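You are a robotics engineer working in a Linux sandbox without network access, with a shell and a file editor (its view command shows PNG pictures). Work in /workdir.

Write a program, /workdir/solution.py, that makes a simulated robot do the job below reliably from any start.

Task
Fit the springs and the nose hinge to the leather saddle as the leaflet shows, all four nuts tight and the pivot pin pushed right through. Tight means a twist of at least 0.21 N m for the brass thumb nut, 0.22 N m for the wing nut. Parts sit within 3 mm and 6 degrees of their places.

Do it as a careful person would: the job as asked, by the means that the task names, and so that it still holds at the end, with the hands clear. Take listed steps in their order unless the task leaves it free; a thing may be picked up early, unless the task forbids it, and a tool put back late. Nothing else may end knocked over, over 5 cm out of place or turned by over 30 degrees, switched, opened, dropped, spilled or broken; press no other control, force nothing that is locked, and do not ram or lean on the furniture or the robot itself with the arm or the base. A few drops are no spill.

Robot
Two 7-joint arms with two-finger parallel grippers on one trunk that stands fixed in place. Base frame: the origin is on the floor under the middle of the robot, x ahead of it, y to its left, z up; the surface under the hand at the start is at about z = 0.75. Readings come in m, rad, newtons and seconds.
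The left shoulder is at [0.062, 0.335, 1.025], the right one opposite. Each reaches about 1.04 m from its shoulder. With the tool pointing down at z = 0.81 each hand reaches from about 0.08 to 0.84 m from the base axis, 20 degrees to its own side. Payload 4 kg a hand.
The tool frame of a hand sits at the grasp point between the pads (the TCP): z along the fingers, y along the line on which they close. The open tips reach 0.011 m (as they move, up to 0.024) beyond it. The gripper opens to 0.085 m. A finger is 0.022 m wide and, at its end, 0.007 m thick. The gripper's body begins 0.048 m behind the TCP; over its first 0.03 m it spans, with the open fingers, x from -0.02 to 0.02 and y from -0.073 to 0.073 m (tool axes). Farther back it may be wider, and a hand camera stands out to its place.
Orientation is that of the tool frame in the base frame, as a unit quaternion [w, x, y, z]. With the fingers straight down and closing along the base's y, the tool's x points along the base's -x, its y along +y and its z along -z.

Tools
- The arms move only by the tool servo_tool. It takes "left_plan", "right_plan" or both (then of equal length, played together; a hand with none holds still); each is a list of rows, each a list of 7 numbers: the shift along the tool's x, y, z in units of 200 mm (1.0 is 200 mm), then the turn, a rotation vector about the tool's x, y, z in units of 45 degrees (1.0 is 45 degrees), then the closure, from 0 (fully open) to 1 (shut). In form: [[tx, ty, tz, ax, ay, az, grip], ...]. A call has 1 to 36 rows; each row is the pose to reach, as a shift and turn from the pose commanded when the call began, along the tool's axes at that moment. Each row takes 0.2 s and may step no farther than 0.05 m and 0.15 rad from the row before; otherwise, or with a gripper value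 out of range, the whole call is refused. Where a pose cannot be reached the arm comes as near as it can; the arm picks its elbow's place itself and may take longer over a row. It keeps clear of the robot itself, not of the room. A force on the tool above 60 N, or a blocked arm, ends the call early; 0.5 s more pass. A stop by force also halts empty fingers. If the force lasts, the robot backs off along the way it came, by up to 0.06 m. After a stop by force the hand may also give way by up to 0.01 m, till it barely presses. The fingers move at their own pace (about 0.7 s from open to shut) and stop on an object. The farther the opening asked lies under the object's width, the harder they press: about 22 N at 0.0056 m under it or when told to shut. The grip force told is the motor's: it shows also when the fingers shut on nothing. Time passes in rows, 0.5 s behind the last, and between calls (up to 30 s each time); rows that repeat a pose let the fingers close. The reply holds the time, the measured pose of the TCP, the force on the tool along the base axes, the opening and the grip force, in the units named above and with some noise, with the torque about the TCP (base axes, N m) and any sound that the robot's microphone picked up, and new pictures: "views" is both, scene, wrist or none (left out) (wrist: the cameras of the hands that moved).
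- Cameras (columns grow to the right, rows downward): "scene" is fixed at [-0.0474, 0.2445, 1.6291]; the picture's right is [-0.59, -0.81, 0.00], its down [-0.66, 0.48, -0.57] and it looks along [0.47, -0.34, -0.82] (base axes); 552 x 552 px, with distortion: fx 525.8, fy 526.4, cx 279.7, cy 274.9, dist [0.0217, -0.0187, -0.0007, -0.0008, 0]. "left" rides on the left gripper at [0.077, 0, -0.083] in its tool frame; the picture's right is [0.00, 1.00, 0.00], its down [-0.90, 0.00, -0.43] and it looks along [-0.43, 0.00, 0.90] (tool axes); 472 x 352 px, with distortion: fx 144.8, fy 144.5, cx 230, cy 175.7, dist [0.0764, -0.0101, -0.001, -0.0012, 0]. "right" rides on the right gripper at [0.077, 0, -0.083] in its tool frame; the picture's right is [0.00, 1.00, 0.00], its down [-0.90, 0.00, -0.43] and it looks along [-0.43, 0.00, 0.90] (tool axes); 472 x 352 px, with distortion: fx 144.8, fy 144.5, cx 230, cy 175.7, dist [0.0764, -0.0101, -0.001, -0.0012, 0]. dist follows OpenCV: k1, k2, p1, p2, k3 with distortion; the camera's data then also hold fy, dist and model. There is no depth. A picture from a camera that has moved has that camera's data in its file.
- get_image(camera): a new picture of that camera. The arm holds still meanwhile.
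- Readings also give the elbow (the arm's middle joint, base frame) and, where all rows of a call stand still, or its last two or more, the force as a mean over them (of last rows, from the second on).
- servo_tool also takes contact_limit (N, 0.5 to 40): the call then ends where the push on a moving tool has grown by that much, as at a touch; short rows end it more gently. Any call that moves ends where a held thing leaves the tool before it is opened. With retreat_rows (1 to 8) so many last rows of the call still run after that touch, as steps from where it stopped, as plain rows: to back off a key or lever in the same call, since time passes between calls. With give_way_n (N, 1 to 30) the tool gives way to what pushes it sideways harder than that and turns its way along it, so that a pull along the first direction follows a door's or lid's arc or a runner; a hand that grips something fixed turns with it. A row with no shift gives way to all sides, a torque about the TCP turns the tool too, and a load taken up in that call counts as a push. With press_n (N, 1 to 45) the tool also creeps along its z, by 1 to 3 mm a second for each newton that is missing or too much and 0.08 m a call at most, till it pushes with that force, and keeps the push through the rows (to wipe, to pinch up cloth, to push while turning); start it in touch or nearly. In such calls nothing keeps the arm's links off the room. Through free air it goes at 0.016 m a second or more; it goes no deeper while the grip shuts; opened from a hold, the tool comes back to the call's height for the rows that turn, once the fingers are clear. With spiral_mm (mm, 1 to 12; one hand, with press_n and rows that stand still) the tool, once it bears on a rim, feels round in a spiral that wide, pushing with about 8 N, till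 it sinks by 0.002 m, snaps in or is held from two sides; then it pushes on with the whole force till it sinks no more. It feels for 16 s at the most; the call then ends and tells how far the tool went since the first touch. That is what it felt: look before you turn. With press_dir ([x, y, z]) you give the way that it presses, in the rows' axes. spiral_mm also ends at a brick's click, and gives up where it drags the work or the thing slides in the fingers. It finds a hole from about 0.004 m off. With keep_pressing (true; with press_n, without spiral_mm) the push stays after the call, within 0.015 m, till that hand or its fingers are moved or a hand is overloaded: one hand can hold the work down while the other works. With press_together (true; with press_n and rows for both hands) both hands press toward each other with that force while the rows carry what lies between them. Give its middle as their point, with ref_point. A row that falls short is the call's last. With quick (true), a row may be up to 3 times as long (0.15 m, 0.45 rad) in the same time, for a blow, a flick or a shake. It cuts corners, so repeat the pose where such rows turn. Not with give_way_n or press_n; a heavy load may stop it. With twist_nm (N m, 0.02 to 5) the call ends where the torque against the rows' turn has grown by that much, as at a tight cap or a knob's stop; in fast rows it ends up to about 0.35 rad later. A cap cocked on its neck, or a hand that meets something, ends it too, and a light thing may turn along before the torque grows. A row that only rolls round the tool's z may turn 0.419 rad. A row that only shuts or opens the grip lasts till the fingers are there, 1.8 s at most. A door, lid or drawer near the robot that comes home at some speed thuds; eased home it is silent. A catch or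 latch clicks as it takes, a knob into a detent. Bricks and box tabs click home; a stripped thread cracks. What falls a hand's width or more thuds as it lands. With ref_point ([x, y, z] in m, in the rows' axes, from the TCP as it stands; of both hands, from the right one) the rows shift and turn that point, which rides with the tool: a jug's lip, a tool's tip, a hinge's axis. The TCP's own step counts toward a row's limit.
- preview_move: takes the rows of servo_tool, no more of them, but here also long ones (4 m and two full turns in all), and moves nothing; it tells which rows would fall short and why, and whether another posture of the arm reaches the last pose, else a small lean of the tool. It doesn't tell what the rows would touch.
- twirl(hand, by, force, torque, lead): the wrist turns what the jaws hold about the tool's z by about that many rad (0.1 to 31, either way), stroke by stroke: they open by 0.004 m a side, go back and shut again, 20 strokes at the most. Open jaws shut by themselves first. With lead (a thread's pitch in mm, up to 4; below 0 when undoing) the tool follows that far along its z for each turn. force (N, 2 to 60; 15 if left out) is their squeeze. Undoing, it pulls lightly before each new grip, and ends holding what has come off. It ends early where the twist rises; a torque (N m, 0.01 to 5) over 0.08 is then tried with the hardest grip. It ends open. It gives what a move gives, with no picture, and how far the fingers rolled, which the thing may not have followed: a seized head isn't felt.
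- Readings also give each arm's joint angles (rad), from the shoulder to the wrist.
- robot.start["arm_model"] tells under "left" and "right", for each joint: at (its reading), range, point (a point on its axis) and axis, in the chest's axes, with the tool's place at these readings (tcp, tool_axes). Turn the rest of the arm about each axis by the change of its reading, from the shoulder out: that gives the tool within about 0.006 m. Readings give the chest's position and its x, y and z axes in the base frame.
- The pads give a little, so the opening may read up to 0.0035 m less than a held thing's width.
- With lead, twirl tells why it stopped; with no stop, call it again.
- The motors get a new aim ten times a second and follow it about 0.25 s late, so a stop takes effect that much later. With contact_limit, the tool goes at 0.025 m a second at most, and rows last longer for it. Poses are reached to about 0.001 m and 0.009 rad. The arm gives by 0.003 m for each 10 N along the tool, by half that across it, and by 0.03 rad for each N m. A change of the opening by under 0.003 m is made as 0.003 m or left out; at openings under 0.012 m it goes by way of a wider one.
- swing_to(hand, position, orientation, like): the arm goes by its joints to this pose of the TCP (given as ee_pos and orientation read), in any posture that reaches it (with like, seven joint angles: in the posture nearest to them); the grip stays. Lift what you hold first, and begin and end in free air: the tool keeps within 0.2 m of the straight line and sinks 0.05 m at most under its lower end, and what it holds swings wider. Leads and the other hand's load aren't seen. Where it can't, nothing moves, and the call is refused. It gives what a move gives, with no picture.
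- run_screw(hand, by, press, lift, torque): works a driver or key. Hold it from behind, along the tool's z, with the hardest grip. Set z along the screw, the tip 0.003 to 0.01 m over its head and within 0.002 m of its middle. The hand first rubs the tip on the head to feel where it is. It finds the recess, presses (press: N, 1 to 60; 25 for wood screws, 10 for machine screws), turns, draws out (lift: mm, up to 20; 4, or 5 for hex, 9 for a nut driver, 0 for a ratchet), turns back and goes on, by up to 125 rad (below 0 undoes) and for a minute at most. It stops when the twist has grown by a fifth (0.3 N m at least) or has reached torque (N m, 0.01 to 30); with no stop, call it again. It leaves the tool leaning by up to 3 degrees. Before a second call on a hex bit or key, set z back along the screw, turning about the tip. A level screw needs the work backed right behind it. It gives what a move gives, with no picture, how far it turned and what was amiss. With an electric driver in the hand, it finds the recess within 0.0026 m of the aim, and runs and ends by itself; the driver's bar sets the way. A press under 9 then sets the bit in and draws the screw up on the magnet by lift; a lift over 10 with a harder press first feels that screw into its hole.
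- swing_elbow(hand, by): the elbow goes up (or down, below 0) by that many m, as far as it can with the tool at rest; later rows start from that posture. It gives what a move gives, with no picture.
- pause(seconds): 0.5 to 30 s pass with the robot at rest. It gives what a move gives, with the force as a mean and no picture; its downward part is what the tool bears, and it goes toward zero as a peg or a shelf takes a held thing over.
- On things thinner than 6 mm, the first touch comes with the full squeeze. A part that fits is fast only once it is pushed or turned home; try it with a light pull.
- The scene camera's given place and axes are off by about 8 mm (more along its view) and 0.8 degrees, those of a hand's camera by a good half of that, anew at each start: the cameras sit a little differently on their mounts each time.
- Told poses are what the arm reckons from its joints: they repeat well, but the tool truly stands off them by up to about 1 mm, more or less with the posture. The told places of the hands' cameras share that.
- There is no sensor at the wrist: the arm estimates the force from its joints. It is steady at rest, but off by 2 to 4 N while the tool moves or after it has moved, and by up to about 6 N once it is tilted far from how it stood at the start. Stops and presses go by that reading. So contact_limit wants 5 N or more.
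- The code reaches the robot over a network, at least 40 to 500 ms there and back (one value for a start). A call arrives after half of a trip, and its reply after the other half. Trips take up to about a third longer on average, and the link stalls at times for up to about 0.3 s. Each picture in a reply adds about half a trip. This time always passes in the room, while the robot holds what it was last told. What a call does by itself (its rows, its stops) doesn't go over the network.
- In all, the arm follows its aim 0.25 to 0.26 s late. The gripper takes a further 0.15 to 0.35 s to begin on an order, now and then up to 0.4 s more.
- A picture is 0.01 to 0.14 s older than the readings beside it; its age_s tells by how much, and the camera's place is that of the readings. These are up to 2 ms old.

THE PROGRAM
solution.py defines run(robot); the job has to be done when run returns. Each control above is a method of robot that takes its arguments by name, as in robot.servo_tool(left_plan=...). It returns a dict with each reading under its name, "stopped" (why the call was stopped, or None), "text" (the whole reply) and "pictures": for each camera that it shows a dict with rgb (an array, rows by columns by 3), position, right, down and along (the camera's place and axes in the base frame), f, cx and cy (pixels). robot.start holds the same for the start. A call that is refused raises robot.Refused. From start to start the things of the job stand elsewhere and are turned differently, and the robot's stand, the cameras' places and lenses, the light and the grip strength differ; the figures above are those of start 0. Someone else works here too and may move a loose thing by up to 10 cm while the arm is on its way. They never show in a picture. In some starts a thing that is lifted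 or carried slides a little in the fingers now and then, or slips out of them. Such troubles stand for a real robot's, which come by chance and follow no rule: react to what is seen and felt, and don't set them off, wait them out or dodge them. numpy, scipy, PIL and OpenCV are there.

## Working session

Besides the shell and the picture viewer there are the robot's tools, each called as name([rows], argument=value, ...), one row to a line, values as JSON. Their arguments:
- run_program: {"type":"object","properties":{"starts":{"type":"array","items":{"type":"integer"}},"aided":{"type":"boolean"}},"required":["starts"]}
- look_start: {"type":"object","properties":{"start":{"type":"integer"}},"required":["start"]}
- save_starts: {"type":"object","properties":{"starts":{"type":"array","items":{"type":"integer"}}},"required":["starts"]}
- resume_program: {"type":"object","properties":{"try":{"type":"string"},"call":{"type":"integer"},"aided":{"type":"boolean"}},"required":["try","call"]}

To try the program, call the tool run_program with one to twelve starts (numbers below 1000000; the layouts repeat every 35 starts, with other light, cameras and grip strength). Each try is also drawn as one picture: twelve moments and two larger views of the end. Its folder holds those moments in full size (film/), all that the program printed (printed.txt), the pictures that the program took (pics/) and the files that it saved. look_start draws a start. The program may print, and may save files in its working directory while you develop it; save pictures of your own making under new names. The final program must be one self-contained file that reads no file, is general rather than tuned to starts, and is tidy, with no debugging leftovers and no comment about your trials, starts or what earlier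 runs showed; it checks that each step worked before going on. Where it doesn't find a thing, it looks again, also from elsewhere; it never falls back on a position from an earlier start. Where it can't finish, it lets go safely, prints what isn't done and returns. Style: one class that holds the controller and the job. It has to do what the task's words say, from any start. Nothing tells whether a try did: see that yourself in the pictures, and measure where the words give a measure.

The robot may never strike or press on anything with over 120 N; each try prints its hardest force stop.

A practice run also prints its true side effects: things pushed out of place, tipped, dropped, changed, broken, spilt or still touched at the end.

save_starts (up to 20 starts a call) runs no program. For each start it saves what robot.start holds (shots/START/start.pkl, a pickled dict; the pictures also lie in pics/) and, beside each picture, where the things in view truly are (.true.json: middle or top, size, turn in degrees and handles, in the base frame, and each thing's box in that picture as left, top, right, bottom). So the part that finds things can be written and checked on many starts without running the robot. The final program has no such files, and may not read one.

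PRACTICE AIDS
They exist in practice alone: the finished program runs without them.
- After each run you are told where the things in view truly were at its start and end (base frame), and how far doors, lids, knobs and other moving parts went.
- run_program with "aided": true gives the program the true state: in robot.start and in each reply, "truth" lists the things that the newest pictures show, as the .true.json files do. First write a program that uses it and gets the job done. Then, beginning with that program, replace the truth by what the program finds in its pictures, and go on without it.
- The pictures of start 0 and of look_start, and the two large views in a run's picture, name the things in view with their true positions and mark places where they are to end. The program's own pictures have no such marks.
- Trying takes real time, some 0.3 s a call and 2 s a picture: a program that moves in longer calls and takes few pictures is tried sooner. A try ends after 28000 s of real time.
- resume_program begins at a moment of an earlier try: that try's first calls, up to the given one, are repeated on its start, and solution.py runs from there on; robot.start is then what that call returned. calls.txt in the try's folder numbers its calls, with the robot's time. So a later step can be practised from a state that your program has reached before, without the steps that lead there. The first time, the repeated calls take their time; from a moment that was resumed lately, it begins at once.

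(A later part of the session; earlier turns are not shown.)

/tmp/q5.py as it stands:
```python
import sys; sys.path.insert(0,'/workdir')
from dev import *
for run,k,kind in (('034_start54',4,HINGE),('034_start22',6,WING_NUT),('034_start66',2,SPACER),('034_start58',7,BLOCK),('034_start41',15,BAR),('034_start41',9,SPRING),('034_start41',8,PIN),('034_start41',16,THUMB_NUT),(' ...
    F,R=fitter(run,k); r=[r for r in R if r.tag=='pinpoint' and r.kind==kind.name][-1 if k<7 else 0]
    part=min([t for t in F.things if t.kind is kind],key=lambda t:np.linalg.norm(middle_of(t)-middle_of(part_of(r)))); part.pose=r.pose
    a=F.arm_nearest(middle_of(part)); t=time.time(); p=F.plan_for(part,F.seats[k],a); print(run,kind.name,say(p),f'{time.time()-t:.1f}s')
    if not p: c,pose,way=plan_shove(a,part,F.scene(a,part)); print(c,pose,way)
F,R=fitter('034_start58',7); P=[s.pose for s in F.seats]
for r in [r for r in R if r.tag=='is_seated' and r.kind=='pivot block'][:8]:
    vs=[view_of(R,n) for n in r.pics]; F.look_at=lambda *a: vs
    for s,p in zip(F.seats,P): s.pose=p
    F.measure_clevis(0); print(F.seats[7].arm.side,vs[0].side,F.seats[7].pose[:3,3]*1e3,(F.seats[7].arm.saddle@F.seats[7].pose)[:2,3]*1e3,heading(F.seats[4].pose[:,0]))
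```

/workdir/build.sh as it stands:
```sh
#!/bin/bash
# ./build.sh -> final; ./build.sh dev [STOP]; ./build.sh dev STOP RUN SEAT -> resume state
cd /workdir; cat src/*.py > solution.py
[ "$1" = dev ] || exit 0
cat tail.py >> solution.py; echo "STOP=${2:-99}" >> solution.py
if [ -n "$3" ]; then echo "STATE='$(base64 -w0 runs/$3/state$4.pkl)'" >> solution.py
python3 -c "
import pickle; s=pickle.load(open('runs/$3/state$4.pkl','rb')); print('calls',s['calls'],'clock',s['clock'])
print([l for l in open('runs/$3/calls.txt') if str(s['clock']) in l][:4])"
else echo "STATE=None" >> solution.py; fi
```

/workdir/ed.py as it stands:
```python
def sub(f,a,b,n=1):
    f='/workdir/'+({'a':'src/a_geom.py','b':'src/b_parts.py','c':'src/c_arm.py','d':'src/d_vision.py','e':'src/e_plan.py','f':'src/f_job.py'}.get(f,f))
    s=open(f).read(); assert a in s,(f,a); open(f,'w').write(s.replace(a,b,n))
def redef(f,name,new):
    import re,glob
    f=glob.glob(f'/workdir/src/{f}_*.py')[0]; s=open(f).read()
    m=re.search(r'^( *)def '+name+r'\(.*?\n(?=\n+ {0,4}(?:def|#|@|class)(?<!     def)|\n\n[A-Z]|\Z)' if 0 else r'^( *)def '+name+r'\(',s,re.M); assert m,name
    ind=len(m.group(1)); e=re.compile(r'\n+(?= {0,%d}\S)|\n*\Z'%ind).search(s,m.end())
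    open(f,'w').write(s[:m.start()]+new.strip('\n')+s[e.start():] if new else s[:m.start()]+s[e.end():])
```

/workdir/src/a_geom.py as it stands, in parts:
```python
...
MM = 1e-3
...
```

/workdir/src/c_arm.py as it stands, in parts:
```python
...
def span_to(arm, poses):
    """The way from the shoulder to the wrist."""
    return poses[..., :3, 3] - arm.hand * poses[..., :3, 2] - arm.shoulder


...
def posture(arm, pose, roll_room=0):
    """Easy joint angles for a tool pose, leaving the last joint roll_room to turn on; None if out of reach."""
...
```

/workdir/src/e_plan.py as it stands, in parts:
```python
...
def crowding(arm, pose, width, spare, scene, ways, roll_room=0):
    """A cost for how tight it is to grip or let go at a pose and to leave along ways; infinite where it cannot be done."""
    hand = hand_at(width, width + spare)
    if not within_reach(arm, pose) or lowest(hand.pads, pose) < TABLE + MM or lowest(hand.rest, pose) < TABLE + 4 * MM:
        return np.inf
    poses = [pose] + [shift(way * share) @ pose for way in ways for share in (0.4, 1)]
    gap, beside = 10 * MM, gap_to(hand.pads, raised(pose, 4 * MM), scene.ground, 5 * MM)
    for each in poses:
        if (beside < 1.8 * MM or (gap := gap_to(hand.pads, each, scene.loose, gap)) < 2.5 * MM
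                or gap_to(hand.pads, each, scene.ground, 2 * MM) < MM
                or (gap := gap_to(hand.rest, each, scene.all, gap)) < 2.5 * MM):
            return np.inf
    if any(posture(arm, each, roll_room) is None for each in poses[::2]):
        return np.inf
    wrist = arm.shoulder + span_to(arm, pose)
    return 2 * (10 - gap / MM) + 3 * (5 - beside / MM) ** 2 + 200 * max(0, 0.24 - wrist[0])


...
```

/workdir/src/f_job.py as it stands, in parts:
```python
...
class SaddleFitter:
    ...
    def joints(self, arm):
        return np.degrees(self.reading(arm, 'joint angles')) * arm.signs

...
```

```bash
cd /workdir; python - <<'EOF'
from ed import *
sub('e','''    if any(posture(arm, each, roll_room) is None for each in poses[::2]):
        return np.inf
    wrist = arm.shoulder + span_to(arm, pose)
    return 2 * (10 - gap / MM) + 3 * (5 - beside / MM) ** 2 + 200 * max(0, 0.24 - wrist[0])
''','''    postures = [posture(arm, each, roll_room) for each in poses[::2]]
    if any(joints is None for joints in postures):
        return np.inf
    wrist, forearm_twist = arm.shoulder + span_to(arm, pose), max(abs(joints[4]) for joints in postures)
    return (2 * (10 - gap / MM) + 3 * (5 - beside / MM) ** 2 + 200 * max(0, 0.24 - wrist[0])
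            + 0.15 * max(0, forearm_twist - (15 if roll_room else 60)))
''')
EOF
python /tmp/q5.py | grep 034_; ./build.sh dev
```

```text
034_start54 nose hinge right seat w38 tilt 20/0 side -20 c20 sp14 0.8s
034_start22 wing nut None 2.0s
034_start66 spacer None 16.0s
034_start58 pivot block right seat w8 tilt 0/0 side -0 c-13 sp14 0.5s
034_start41 cross bar right seat w8 tilt 7/30 side -0 c24 sp14 0.4s
034_start41 spring left seat w38 tilt 30/30 side 0 c-2 sp14 1.4s
034_start41 pivot pin right seat w17 tilt 0/15 side 0 c3 sp14 1.8s
034_start41 thumb nut left down0 w28 tilt 0/0 side 0 c-13 sp14 0.8s
034_start39 spring left seat w38 tilt 50/40 side 0 c20 sp14 0.6s
034_start39 leather washer left seat w28 tilt 0/0 side 0 c-17 sp14 0.8s
```

run_program(starts=[70,71,73,75,77,78,79,80,81,82,83,85], aided=true)

```text
start 70: the program ran to its end; ended at 2690 s after 1279 calls; force stops 0; side effects: none; picture: runs/041_start70/film.png
truly, at the start (base frame, m): coil spring middle [0.655, 0.037, 0.769], turned -90.0 degrees; spring cup middle [0.761, 0.066, 0.757], turned -172.0 degrees; thick leather washer middle [0.44, 0.12, 0.77], turned -90.0 degrees; coil spring middle [0.565, 0.114, 0.794], turned 123.0 degrees; spring cup middle [0.299, 0.14, 0.757], turned 141.0 degrees; thick leather washer middle [0.44, 0.055, 0.77], turned -90.0 degrees; spring cross bar middle [0.473, -0.56, 0.783], turned -11.0 degrees; thick leather washer middle [0.375, 0.12, 0.77], turned -90.0 degrees; hinge spacer middle [0.511, 0.128, 0.765], turned 155.0 degrees; thick leather washer middle [0.375, 0.055, 0.77], turned -90.0 degrees; hinge spacer middle [0.726, 0.149, 0.755], turned 16.0 degrees; nose hinge middle [0.493, -0.477, 0.782], turned -86.0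 degrees; pivot block middle [0.622, -0.35, 0.787], turned -1.0 degrees; pivot pin middle [0.623, -0.413, 0.78], turned -86.0 degrees; brass thumb nut middle [0.575, 0.197, 0.767], turned -90.0 degrees; brass thumb nut middle [0.507, 0.197, 0.767], turned -90.0 degrees
truly, at the end (base frame, m): coil spring middle [0.556, -0.094, 0.833], turned -8.0 degrees; spring cup middle [0.553, -0.244, 0.868], turned 169.0 degrees; thick leather washer middle [0.553, -0.244, 0.878], turned -117.0 degrees; coil spring middle [0.553, -0.244, 0.833], turned 89.0 degrees; spring cup middle [0.556, -0.094, 0.868], turned 147.0 degrees; thick leather washer middle [0.476, -0.168, 0.799], turned -101.0 degrees; spring cross bar middle [0.555, -0.169, 0.896], turned -91.0 degrees; thick leather washer middle [0.555, -0.094, 0.878], turned -97.0 degrees; thick leather washer middle [0.421, -0.167, 0.799], turned -59.0 degrees; nose hinge middle [0.422, -0.167, 0.827], turned -92.0 degrees; pivot block middle [0.366, -0.164, 0.844], turned -93.0 degrees; pivot pin middle [0.366, -0.17, 0.828], turned -93.0 degrees; brass thumb nut middle [0.553, -0.244, 0.894], turned 152.0 degrees; brass thumb nut middle [0.556, -0.094, 0.894], turned 156.0 degrees; wing nut middle [0.476, -0.168, 0.828], turned 118.0 degrees; wing nut middle [0.42, -0.167, 0.828], turned -75.0 degrees

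start 71: the program ran to its end; ended at 2239 s after 1051 calls; force stops 0; side effects: none; picture: runs/041_start71/film.png
truly, at the start (base frame, m): coil spring middle [0.691, 0.201, 0.784], turned -106.0 degrees; spring cup middle [0.369, 0.169, 0.758], turned -33.0 degrees; thick leather washer middle [0.49, 0.27, 0.77], turned -90.0 degrees; coil spring middle [0.638, 0.257, 0.794], turned -84.0 degrees; spring cup middle [0.735, 0.283, 0.757], turned -67.0 degrees; thick leather washer middle [0.49, 0.205, 0.77], turned -90.0 degrees; spring cross bar middle [0.698, -0.288, 0.766], turned -88.0 degrees; thick leather washer middle [0.425, 0.27, 0.77], turned -90.0 degrees; hinge spacer middle [0.429, 0.44, 0.755], turned 42.0 degrees; thick leather washer middle [0.425, 0.205, 0.77], turned -90.0 degrees; hinge spacer middle [0.791, 0.417, 0.755], turned 106.0 degrees; nose hinge middle [0.486, -0.357, 0.782], turned -90.0 degrees; pivot block middle [0.532, -0.19, 0.763], turned -81.0 degrees; pivot pin middle [0.62, -0.303, 0.78], turned -90.0 degrees; brass thumb nut middle [0.625, 0.347, 0.767], turned -90.0 degrees; brass thumb nut middle [0.557, 0.347, 0.767], turned -90.0 degrees
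truly, at the end (base frame, m): coil spring middle [0.604, -0.095, 0.833], turned -102.0 degrees; spring cup middle [0.604, -0.095, 0.868], turned -35.0 degrees; coil spring middle [0.606, 0.055, 0.833], turned -82.0 degrees; spring cup middle [0.605, 0.056, 0.868], turned -72.0 degrees; thick leather washer middle [0.527, -0.02, 0.799], turned 179.0 degrees; spring cross bar middle [0.605, -0.02, 0.897], turned -90.0 degrees; thick leather washer middle [0.471, -0.018, 0.799], turned -38.0 degrees; nose hinge middle [0.472, -0.019, 0.827], turned -92.0 degrees; pivot block middle [0.416, -0.016, 0.844], turned 89.0 degrees; pivot pin middle [0.416, -0.023, 0.828], turned -91.0 degrees; brass thumb nut middle [0.604, -0.095, 0.894], turned -126.0 degrees; brass thumb nut middle [0.605, 0.055, 0.894], turned -15.0 degrees; wing nut middle [0.527, -0.019, 0.828], turned -20.0 degrees; wing nut middle [0.471, -0.019, 0.828], turned -166.0 degrees; rib board middle [0.525, -0.348, 0.765], turned -90.0 degrees; peg board middle [0.525, 0.275, 0.76], turned -90.0 degrees

start 73: the program ran to its end; ended at 2608 s after 1146 calls; force stops 0; side effects: none; picture: runs/041_start73/film.png
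truly, at the start (base frame, m): coil spring middle [0.744, 0.091, 0.784], turned -28.0 degrees; spring cup middle [0.562, 0.317, 0.757], turned -1.0 degrees; thick leather washer middle [0.468, 0.151, 0.77], turned -86.0 degrees; coil spring middle [0.712, 0.212, 0.784], turned 52.0 degrees; spring cup middle [0.366, 0.149, 0.767], turned 56.0 degrees; thick leather washer middle [0.473, 0.086, 0.77], turned -86.0 degrees; spring cross bar middle [0.72, -0.465, 0.774], turned 7.0 degrees; thick leather washer middle [0.403, 0.146, 0.77], turned -86.0 degrees; hinge spacer middle [0.375, 0.375, 0.755], turned -37.0 degrees; thick leather washer middle [0.408, 0.081, 0.77], turned -86.0 degrees; hinge spacer middle [0.589, 0.153, 0.765], turned -167.0 degrees; nose hinge middle [0.521, -0.537, 0.782], turned 135.0 degrees; pivot block middle [0.347, -0.202, 0.777], turned -128.0 degrees; pivot pin middle [0.646, -0.404, 0.78], turned -80.0 degrees; brass thumb nut middle [0.597, 0.238, 0.767], turned -86.0 degrees; brass thumb nut middle [0.543, 0.231, 0.767], turned -176.0 degrees
truly, at the end (base frame, m): coil spring middle [0.603, -0.196, 0.833], turned -20.0 degrees; spring cup middle [0.604, -0.045, 0.868], turned 6.0 degrees; coil spring middle [0.603, -0.046, 0.833], turned 56.0 degrees; spring cup middle [0.603, -0.196, 0.868], turned 120.0 degrees; thick leather washer middle [0.526, -0.12, 0.799], turned -117.0 degrees; spring cross bar middle [0.603, -0.12, 0.897], turned 90.0 degrees; thick leather washer middle [0.469, -0.12, 0.799], turned -124.0 degrees; nose hinge middle [0.471, -0.12, 0.827], turned -91.0 degrees; pivot block middle [0.415, -0.12, 0.844], turned 90.0 degrees; pivot pin middle [0.415, -0.125, 0.828], turned -91.0 degrees; brass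 thumb nut middle [0.604, -0.046, 0.894], turned -99.0 degrees; brass thumb nut middle [0.603, -0.196, 0.894], turned -149.0 degrees; wing nut middle [0.526, -0.12, 0.828], turned 126.0 degrees; wing nut middle [0.47, -0.12, 0.828], turned 108.0 degrees; rib board middle [0.564, -0.464, 0.765], turned -80.0 degrees

start 75: the program ran to its end; ended at 2057 s after 915 calls; force stops 0; side effects: none; picture: runs/041_start75/film.png
truly, at the start (base frame, m): coil spring middle [0.625, 0.155, 0.794], turned -90.0 degrees; spring cup middle [0.359, 0.317, 0.757], turned -97.0 degrees; thick leather washer middle [0.49, 0.22, 0.77], turned -90.0 degrees; coil spring middle [0.825, 0.113, 0.784], turned -99.0 degrees; spring cup middle [0.763, 0.087, 0.757], turned -87.0 degrees; thick leather washer middle [0.49, 0.155, 0.77], turned -90.0 degrees; spring cross bar middle [0.594, -0.517, 0.766], turned -3.0 degrees; thick leather washer middle [0.425, 0.22, 0.77], turned -90.0 degrees; hinge spacer middle [0.626, 0.345, 0.758], turned 1.0 degrees; thick leather washer middle [0.425, 0.155, 0.77], turned -90.0 degrees; hinge spacer middle [0.674, 0.208, 0.758], turned 87.0 degrees; nose hinge middle [0.469, -0.408, 0.782], turned 74.0 degrees; pivot block middle [0.585, -0.233, 0.777], turned 38.0 degrees; pivot pin middle [0.647, -0.325, 0.78], turned -90.0 degrees; brass thumb nut middle [0.625, 0.297, 0.767], turned -90.0 degrees; brass thumb nut middle [0.557, 0.297, 0.767], turned -90.0 degrees
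truly, at the end (base frame, m): coil spring middle [0.606, -0.145, 0.833], turned 35.0 degrees; spring cup middle [0.604, 0.005, 0.868], turned -90.0 degrees; coil spring middle [0.605, 0.005, 0.833], turned -92.0 degrees; spring cup middle [0.605, -0.145, 0.868], turned -96.0 degrees; thick leather washer middle [0.527, -0.07, 0.799], turned -100.0 degrees; spring cross bar middle [0.605, -0.069, 0.897], turned -90.0 degrees; thick leather washer middle [0.47, -0.07, 0.799], turned 17.0 degrees; nose hinge middle [0.472, -0.071, 0.827], turned -90.0 degrees; pivot block middle [0.417, -0.072, 0.844], turned 90.0 degrees; pivot pin middle [0.417, -0.077, 0.828], turned -89.0 degrees; brass thumb nut middle [0.605, -0.145, 0.894], turned -55.0 degrees; brass thumb nut middle [0.605, 0.005, 0.894], turned 125.0 degrees; wing nut middle [0.527, -0.07, 0.828], turned 164.0 degrees; wing nut middle [0.471, -0.07, 0.828], turned -167.0 degrees; rib board middle [0.547, -0.369, 0.765], turned -90.0 degrees

start 77: the program ran to its end; ended at 3336 s after 1463 calls; force stops 0; side effects: none; picture: runs/041_start77/film.png
truly, at the start (base frame, m): coil spring middle [0.693, 0.142, 0.794], turned -88.0 degrees; spring cup middle [0.683, 0.407, 0.757], turned -22.0 degrees; thick leather washer middle [0.556, 0.203, 0.77], turned -88.0 degrees; coil spring middle [0.851, 0.169, 0.784], turned -160.0 degrees; spring cup middle [0.594, 0.424, 0.757], turned 67.0 degrees; thick leather washer middle [0.558, 0.138, 0.77], turned -88.0 degrees; spring cross bar middle [0.584, -0.536, 0.766], turned -1.0 degrees; thick leather washer middle [0.491, 0.201, 0.77], turned -88.0 degrees; hinge spacer middle [0.677, 0.24, 0.765], turned 2.0 degrees; thick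 leather washer middle [0.493, 0.136, 0.77], turned -88.0 degrees; hinge spacer middle [0.762, 0.202, 0.755], turned 94.0 degrees; nose hinge middle [0.62, -0.42, 0.782], turned -91.0 degrees; pivot block middle [0.533, -0.254, 0.777], turned 90.0 degrees; pivot pin middle [0.755, -0.367, 0.78], turned -91.0 degrees; brass thumb nut middle [0.689, 0.284, 0.767], turned -88.0 degrees; brass thumb nut middle [0.621, 0.282, 0.767], turned -88.0 degrees
truly, at the end (base frame, m): coil spring middle [0.706, -0.146, 0.833], turned -114.0 degrees; spring cup middle [0.706, -0.146, 0.868], turned -124.0 degrees; coil spring middle [0.705, 0.004, 0.833], turned -164.0 degrees; spring cup middle [0.705, 0.004, 0.868], turned -38.0 degrees; thick leather washer middle [0.627, -0.07, 0.799], turned -21.0 degrees; spring cross bar middle [0.706, -0.071, 0.897], turned 90.0 degrees; thick leather washer middle [0.571, -0.071, 0.799], turned -32.0 degrees; nose hinge middle [0.573, -0.071, 0.827], turned -91.0 degrees; pivot block middle [0.517, -0.07, 0.844], turned 89.0 degrees; pivot pin middle [0.517, -0.076, 0.828], turned -91.0 degrees; brass thumb nut middle [0.705, -0.146, 0.894], turned 145.0 degrees; brass thumb nut middle [0.619, 0.288, 0.767], turned 167.0 degrees; wing nut middle [0.627, -0.071, 0.828], turned 125.0 degrees; wing nut middle [0.571, -0.071, 0.828], turned -156.0 degrees; peg board middle [0.591, 0.209, 0.76], turned -88.0 degrees; leather saddle middle [0.633, -0.071, 0.824], turned -90.0 degrees

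start 78: the program ran to its end; ended at 1975 s after 869 calls; force stops 0; side effects: none; picture: runs/041_start78/film.png
truly, at the start (base frame, m): coil spring middle [0.685, 0.074, 0.794], turned 12.0 degrees; spring cup middle [0.509, 0.049, 0.758], turned -81.0 degrees; thick leather washer middle [0.54, 0.17, 0.77], turned -90.0 degrees; coil spring middle [0.77, 0.172, 0.784], turned -60.0 degrees; spring cup middle [0.768, 0.29, 0.757], turned 158.0 degrees; thick leather washer middle [0.54, 0.105, 0.77], turned -90.0 degrees; spring cross bar middle [0.555, -0.55, 0.775], turned 167.0 degrees; thick leather washer middle [0.475, 0.17, 0.77], turned -90.0 degrees; hinge spacer middle [0.401, 0.227, 0.755], turned 151.0 degrees; thick leather washer middle [0.475, 0.105, 0.77], turned -90.0 degrees; hinge spacer middle [0.424, 0.073, 0.758], turned 91.0 degrees; nose hinge middle [0.537, -0.423, 0.782], turned -80.0 degrees; pivot block middle [0.404, -0.17, 0.777], turned -165.0 degrees; pivot pin middle [0.64, -0.347, 0.78], turned -71.0 degrees; brass thumb nut middle [0.675, 0.247, 0.767], turned -90.0 degrees; brass thumb nut middle [0.607, 0.247, 0.767], turned -90.0 degrees
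truly, at the end (base frame, m): coil spring middle [0.655, -0.044, 0.833], turned -67.0 degrees; spring cup middle [0.655, -0.044, 0.868], turned 151.0 degrees; thick leather washer middle [0.576, -0.119, 0.799], turned -84.0 degrees; spring cross bar middle [0.654, -0.12, 0.897], turned 89.0 degrees; thick leather washer middle [0.52, -0.118, 0.799], turned -99.0 degrees; nose hinge middle [0.521, -0.119, 0.827], turned -91.0 degrees; pivot block middle [0.466, -0.118, 0.844], turned 90.0 degrees; pivot pin middle [0.465, -0.124, 0.828], turned -91.0 degrees; brass thumb nut middle [0.655, -0.045, 0.894], turned 65.0 degrees; wing nut middle [0.576, -0.119, 0.828], turned -59.0 degrees; wing nut middle [0.52, -0.119, 0.828], turned -155.0 degrees; rib board middle [0.56, -0.421, 0.765], turned -71.0 degrees

start 79: the program ran to its end; ended at 2257 s after 1099 calls; force stops 0; side effects: none; picture: runs/041_start79/film.png
truly, at the start (base frame, m): coil spring middle [0.726, 0.181, 0.784], turned -135.0 degrees; spring cup middle [0.473, 0.452, 0.757], turned -107.0 degrees; thick leather washer middle [0.49, 0.27, 0.77], turned -90.0 degrees; coil spring middle [0.703, 0.309, 0.769], turned 91.0 degrees; spring cup middle [0.35, 0.304, 0.757], turned 53.0 degrees; thick leather washer middle [0.49, 0.205, 0.77], turned -90.0 degrees; spring cross bar middle [0.536, -0.477, 0.773], turned 133.0 degrees; thick leather washer middle [0.425, 0.27, 0.77], turned -90.0 degrees; hinge spacer middle [0.593, 0.186, 0.765], turned 59.0 degrees; thick leather washer middle [0.425, 0.205, 0.77], turned -90.0 degrees; hinge spacer middle [0.717, 0.121, 0.755], turned -179.0 degrees; nose hinge middle [0.539, -0.34, 0.782], turned -100.0 degrees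; pivot block middle [0.354, -0.125, 0.777], turned 151.0 degrees; pivot pin middle [0.681, -0.311, 0.78], turned -100.0 degrees; brass thumb nut middle [0.751, 0.376, 0.757], turned 171.0 degrees; brass thumb nut middle [0.535, 0.346, 0.767], turned -108.0 degrees
truly, at the end (base frame, m): coil spring middle [0.604, -0.095, 0.833], turned -131.0 degrees; spring cup middle [0.606, 0.055, 0.868], turned -106.0 degrees; coil spring middle [0.606, 0.054, 0.833], turned 164.0 degrees; spring cup middle [0.604, -0.095, 0.868], turned 160.0 degrees; thick leather washer middle [0.527, -0.019, 0.799], turned -65.0 degrees; spring cross bar middle [0.605, -0.021, 0.897], turned 89.0 degrees; thick leather washer middle [0.606, 0.055, 0.878], turned -101.0 degrees; thick leather washer middle [0.471, -0.019, 0.799], turned -72.0 degrees; nose hinge middle [0.472, -0.019, 0.827], turned -92.0 degrees; pivot block middle [0.417, -0.017, 0.844], turned 88.0 degrees; pivot pin middle [0.416, -0.022, 0.828], turned -92.0 degrees; brass thumb nut middle [0.605, 0.055, 0.894], turned 21.0 degrees; brass thumb nut middle [0.604, -0.095, 0.894], turned 168.0 degrees; wing nut middle [0.527, -0.019, 0.828], turned 138.0 degrees; wing nut middle [0.471, -0.019, 0.828], turned -163.0 degrees; rib board middle [0.574, -0.335, 0.765], turned -100.0 degrees

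start 80: the program ran to its end; ended at 1375 s after 522 calls; force stops 0; side effects: none; picture: runs/041_start80/film.png
truly, at the start (base frame, m): coil spring middle [0.788, 0.132, 0.784], turned -74.0 degrees; spring cup middle [0.743, 0.335, 0.757], turned -168.0 degrees; thick leather washer middle [0.521, 0.149, 0.77], turned -93.0 degrees; coil spring middle [0.749, 0.213, 0.784], turned 67.0 degrees; spring cup middle [0.41, 0.213, 0.762], turned 65.0 degrees; thick leather washer middle [0.517, 0.084, 0.77], turned -93.0 degrees; spring cross bar middle [0.602, -0.577, 0.772], turned -129.0 degrees; thick leather washer middle [0.456, 0.153, 0.77], turned -93.0 degrees; hinge spacer middle [0.617, 0.297, 0.755], turned -1.0 degrees; thick leather washer middle [0.453, 0.088, 0.77], turned -93.0 degrees; hinge spacer middle [0.704, 0.262, 0.758], turned -179.0 degrees; nose hinge middle [0.514, -0.422, 0.782], turned -87.0 degrees; pivot block middle [0.769, -0.231, 0.777], turned 116.0 degrees; pivot pin middle [0.646, -0.361, 0.78], turned -87.0 degrees; brass thumb nut middle [0.66, 0.218, 0.767], turned -93.0 degrees; brass thumb nut middle [0.592, 0.222, 0.767], turned -93.0 degrees
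truly, at the end (base frame, m): coil spring middle [0.788, 0.132, 0.784], turned -74.0 degrees; spring cup middle [0.743, 0.335, 0.757], turned -168.0 degrees; coil spring middle [0.749, 0.213, 0.784], turned 67.0 degrees; spring cup middle [0.41, 0.213, 0.762], turned 65.0 degrees; thick leather washer middle [0.576, -0.12, 0.799], turned -92.0 degrees; spring cross bar middle [0.602, -0.577, 0.772], turned -129.0 degrees; thick leather washer middle [0.456, 0.153, 0.77], turned -93.0 degrees; hinge spacer middle [0.577, -0.12, 0.807], turned 7.0 degrees; thick leather washer middle [0.521, -0.121, 0.799], turned -143.0 degrees; hinge spacer middle [0.704, 0.262, 0.758], turned -179.0 degrees; nose hinge middle [0.514, -0.422, 0.782], turned -87.0 degrees; pivot block middle [0.769, -0.231, 0.777], turned 116.0 degrees; pivot pin middle [0.646, -0.361, 0.78], turned -87.0 degrees; brass thumb nut middle [0.66, 0.218, 0.767], turned -93.0 degrees; brass thumb nut middle [0.592, 0.222, 0.767], turned -93.0 degrees; wing nut middle [0.392, -0.33, 0.761], turned 66.0 degrees

start 81: the program ran to its end; ended at 2072 s after 853 calls; force stops 0; side effects: none; picture: runs/041_start81/film.png
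truly, at the start (base frame, m): coil spring middle [0.646, 0.17, 0.784], turned -15.0 degrees; spring cup middle [0.514, 0.214, 0.767], turned 60.0 degrees; thick leather washer middle [0.4, 0.187, 0.77], turned -86.0 degrees; coil spring middle [0.725, 0.275, 0.784], turned -75.0 degrees; spring cup middle [0.517, 0.412, 0.757], turned 89.0 degrees; thick leather washer middle [0.404, 0.122, 0.77], turned -86.0 degrees; spring cross bar middle [0.372, -0.418, 0.779], turned -7.0 degrees; thick leather washer middle [0.335, 0.183, 0.77], turned -86.0 degrees; hinge spacer middle [0.519, 0.366, 0.755], turned 94.0 degrees; thick leather washer middle [0.339, 0.118, 0.77], turned -86.0 degrees; hinge spacer middle [0.418, 0.403, 0.755], turned 6.0 degrees; nose hinge middle [0.459, -0.369, 0.782], turned -101.0 degrees; pivot block middle [0.67, -0.35, 0.774], turned 171.0 degrees; pivot pin middle [0.601, -0.341, 0.78], turned -101.0 degrees; brass thumb nut middle [0.53, 0.272, 0.767], turned -86.0 degrees; brass thumb nut middle [0.462, 0.268, 0.767], turned -86.0 degrees
truly, at the end (base frame, m): coil spring middle [0.555, -0.144, 0.833], turned -21.0 degrees; spring cup middle [0.555, -0.145, 0.868], turned 51.0 degrees; thick leather washer middle [0.555, -0.145, 0.878], turned -85.0 degrees; coil spring middle [0.555, 0.005, 0.833], turned -81.0 degrees; spring cup middle [0.556, 0.005, 0.868], turned 95.0 degrees; thick leather washer middle [0.478, -0.07, 0.799], turned -84.0 degrees; spring cross bar middle [0.556, -0.07, 0.897], turned -90.0 degrees; thick leather washer middle [0.556, 0.006, 0.878], turned -87.0 degrees; thick leather washer middle [0.421, -0.069, 0.799], turned -77.0 degrees; nose hinge middle [0.422, -0.07, 0.827], turned -91.0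 degrees; pivot block middle [0.367, -0.068, 0.844], turned 88.0 degrees; pivot pin middle [0.367, -0.074, 0.828], turned -91.0 degrees; brass thumb nut middle [0.555, -0.145, 0.894], turned 52.0 degrees; brass thumb nut middle [0.555, 0.005, 0.894], turned 161.0 degrees; wing nut middle [0.421, -0.07, 0.828], turned 12.0 degrees; wing nut middle [0.477, -0.07, 0.828], turned 168.0 degrees

start 82: the program ran to its end; ended at 2089 s after 991 calls; force stops 0; side effects: none; picture: runs/041_start82/film.png
truly, at the start (base frame, m): coil spring middle [0.629, 0.083, 0.768], turned 27.0 degrees; spring cup middle [0.527, 0.422, 0.757], turned 63.0 degrees; thick leather washer middle [0.44, 0.22, 0.77], turned -90.0 degrees; coil spring middle [0.716, 0.163, 0.784], turned 17.0 degrees; spring cup middle [0.719, 0.259, 0.757], turned 8.0 degrees; thick leather washer middle [0.44, 0.155, 0.77], turned -90.0 degrees; spring cross bar middle [0.493, -0.521, 0.775], turned -141.0 degrees; thick leather washer middle [0.375, 0.22, 0.77], turned -90.0 degrees; hinge spacer middle [0.664, 0.418, 0.755], turned -169.0 degrees; thick leather washer middle [0.375, 0.155, 0.77], turned -90.0 degrees; hinge spacer middle [0.308, 0.158, 0.755], turned -25.0 degrees; nose hinge middle [0.481, -0.41, 0.782], turned -93.0 degrees; pivot block middle [0.605, -0.25, 0.777], turned 34.0 degrees; pivot pin middle [0.619, -0.364, 0.78], turned -93.0 degrees; brass thumb nut middle [0.575, 0.297, 0.767], turned -90.0 degrees; brass thumb nut middle [0.507, 0.297, 0.767], turned -90.0 degrees
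truly, at the end (base frame, m): coil spring middle [0.555, -0.144, 0.833], turned -46.0 degrees; spring cup middle [0.556, 0.005, 0.868], turned 60.0 degrees; coil spring middle [0.557, 0.005, 0.833], turned 9.0 degrees; spring cup middle [0.555, -0.144, 0.868], turned 2.0 degrees; thick leather washer middle [0.478, -0.069, 0.799], turned -160.0 degrees; spring cross bar middle [0.556, -0.07, 0.897], turned -90.0 degrees; thick leather washer middle [0.422, -0.069, 0.799], turned 177.0 degrees; hinge spacer middle [0.477, -0.07, 0.807], turned -111.0 degrees; nose hinge middle [0.423, -0.069, 0.827], turned -92.0 degrees; pivot block middle [0.367, -0.066, 0.844], turned 88.0 degrees; pivot pin middle [0.367, -0.072, 0.828], turned -92.0 degrees; brass thumb nut middle [0.555, -0.145, 0.894], turned 105.0 degrees; brass thumb nut middle [0.556, 0.005, 0.894], turned -143.0 degrees; wing nut middle [0.477, -0.069, 0.828], turned 2.0 degrees; wing nut middle [0.421, -0.069, 0.828], turned 15.0 degrees; rib board middle [0.516, -0.402, 0.765], turned -93.0 degrees

start 83: the program ran to its end; ended at 2769 s after 1302 calls; force stops 0; side effects: none; picture: runs/041_start83/film.png
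truly, at the start (base frame, m): coil spring middle [0.847, 0.183, 0.784], turned 5.0 degrees; spring cup middle [0.624, 0.463, 0.757], turned 81.0 degrees; thick leather washer middle [0.59, 0.27, 0.77], turned -90.0 degrees; coil spring middle [0.758, 0.285, 0.794], turned 58.0 degrees; spring cup middle [0.664, 0.209, 0.767], turned -4.0 degrees; thick leather washer middle [0.59, 0.205, 0.77], turned -90.0 degrees; spring cross bar middle [0.747, -0.465, 0.781], turned 160.0 degrees; thick leather washer middle [0.525, 0.27, 0.77], turned -90.0 degrees; hinge spacer middle [0.664, 0.263, 0.765], turned -91.0 degrees; thick leather washer middle [0.525, 0.205, 0.77], turned -90.0 degrees; hinge spacer middle [0.795, 0.398, 0.755], turned 154.0 degrees; nose hinge middle [0.616, -0.376, 0.782], turned -87.0 degrees; pivot block middle [0.679, -0.189, 0.777], turned -80.0 degrees; pivot pin middle [0.747, -0.314, 0.78], turned -87.0 degrees; brass thumb nut middle [0.715, 0.355, 0.767], turned 142.0 degrees; brass thumb nut middle [0.657, 0.347, 0.767], turned -90.0 degrees
truly, at the end (base frame, m): coil spring middle [0.704, -0.096, 0.833], turned 0.0 degrees; spring cup middle [0.705, 0.054, 0.868], turned 28.0 degrees; thick leather washer middle [0.704, -0.095, 0.878], turned -7.0 degrees; coil spring middle [0.704, 0.054, 0.833], turned 50.0 degrees; spring cup middle [0.704, -0.096, 0.868], turned 15.0 degrees; thick leather washer middle [0.627, -0.02, 0.799], turned -73.0 degrees; spring cross bar middle [0.705, -0.02, 0.897], turned -90.0 degrees; thick leather washer middle [0.705, 0.055, 0.878], turned 24.0 degrees; hinge spacer middle [0.627, -0.021, 0.807], turned -67.0 degrees; thick leather washer middle [0.571, -0.02, 0.799], turned -45.0 degrees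; hinge spacer middle [0.571, -0.02, 0.807], turned 141.0 degrees; nose hinge middle [0.571, -0.02, 0.827], turned -91.0 degrees; pivot block middle [0.516, -0.019, 0.844], turned -91.0 degrees; pivot pin middle [0.516, -0.025, 0.828], turned -91.0 degrees; brass thumb nut middle [0.709, 0.351, 0.767], turned 101.0 degrees; brass thumb nut middle [0.704, -0.096, 0.894], turned 71.0 degrees

start 85: the program ran to its end; ended at 2269 s after 1070 calls; force stops 0; side effects: none; picture: runs/041_start85/film.png
truly, at the start (base frame, m): coil spring middle [0.64, 0.126, 0.794], turned 30.0 degrees; spring cup middle [0.495, 0.277, 0.767], turned -15.0 degrees; thick leather washer middle [0.49, 0.22, 0.77], turned -90.0 degrees; coil spring middle [0.731, 0.213, 0.784], turned -19.0 degrees; spring cup middle [0.34, 0.038, 0.757], turned 144.0 degrees; thick leather washer middle [0.49, 0.155, 0.77], turned -90.0 degrees; spring cross bar middle [0.57, -0.535, 0.772], turned -156.0 degrees; thick leather washer middle [0.425, 0.22, 0.77], turned -90.0 degrees; hinge spacer middle [0.611, 0.384, 0.755], turned 157.0 degrees; thick leather washer middle [0.425, 0.155, 0.77], turned -90.0 degrees; hinge spacer middle [0.651, 0.407, 0.755], turned -83.0 degrees; nose hinge middle [0.497, -0.402, 0.782], turned -92.0 degrees; pivot block middle [0.714, -0.384, 0.762], turned -76.0 degrees; pivot pin middle [0.634, -0.353, 0.78], turned -92.0 degrees; brass thumb nut middle [0.651, 0.296, 0.767], turned 45.0 degrees; brass thumb nut middle [0.557, 0.297, 0.767], turned -90.0 degrees
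truly, at the end (base frame, m): coil spring middle [0.604, -0.145, 0.833], turned 104.0 degrees; spring cup middle [0.604, 0.004, 0.868], turned -6.0 degrees; coil spring middle [0.603, 0.003, 0.833], turned -15.0 degrees; spring cup middle [0.604, -0.145, 0.868], turned -102.0 degrees; thick leather washer middle [0.526, -0.071, 0.799], turned -97.0 degrees; spring cross bar middle [0.604, -0.071, 0.897], turned -90.0 degrees; thick leather washer middle [0.603, 0.005, 0.878], turned -67.0 degrees; thick leather washer middle [0.47, -0.072, 0.799], turned -142.0 degrees; nose hinge middle [0.471, -0.071, 0.827], turned -91.0 degrees; pivot block middle [0.415, -0.072, 0.844], turned -90.0 degrees; pivot pin middle [0.415, -0.076, 0.828], turned -91.0 degrees; brass thumb nut middle [0.604, -0.146, 0.894], turned 61.0 degrees; brass thumb nut middle [0.604, 0.004, 0.894], turned 30.0 degrees; wing nut middle [0.526, -0.071, 0.828], turned -36.0 degrees; wing nut middle [0.47, -0.071, 0.828], turned 15.0 degrees; rib board middle [0.532, -0.393, 0.765], turned -92.0 degrees
```

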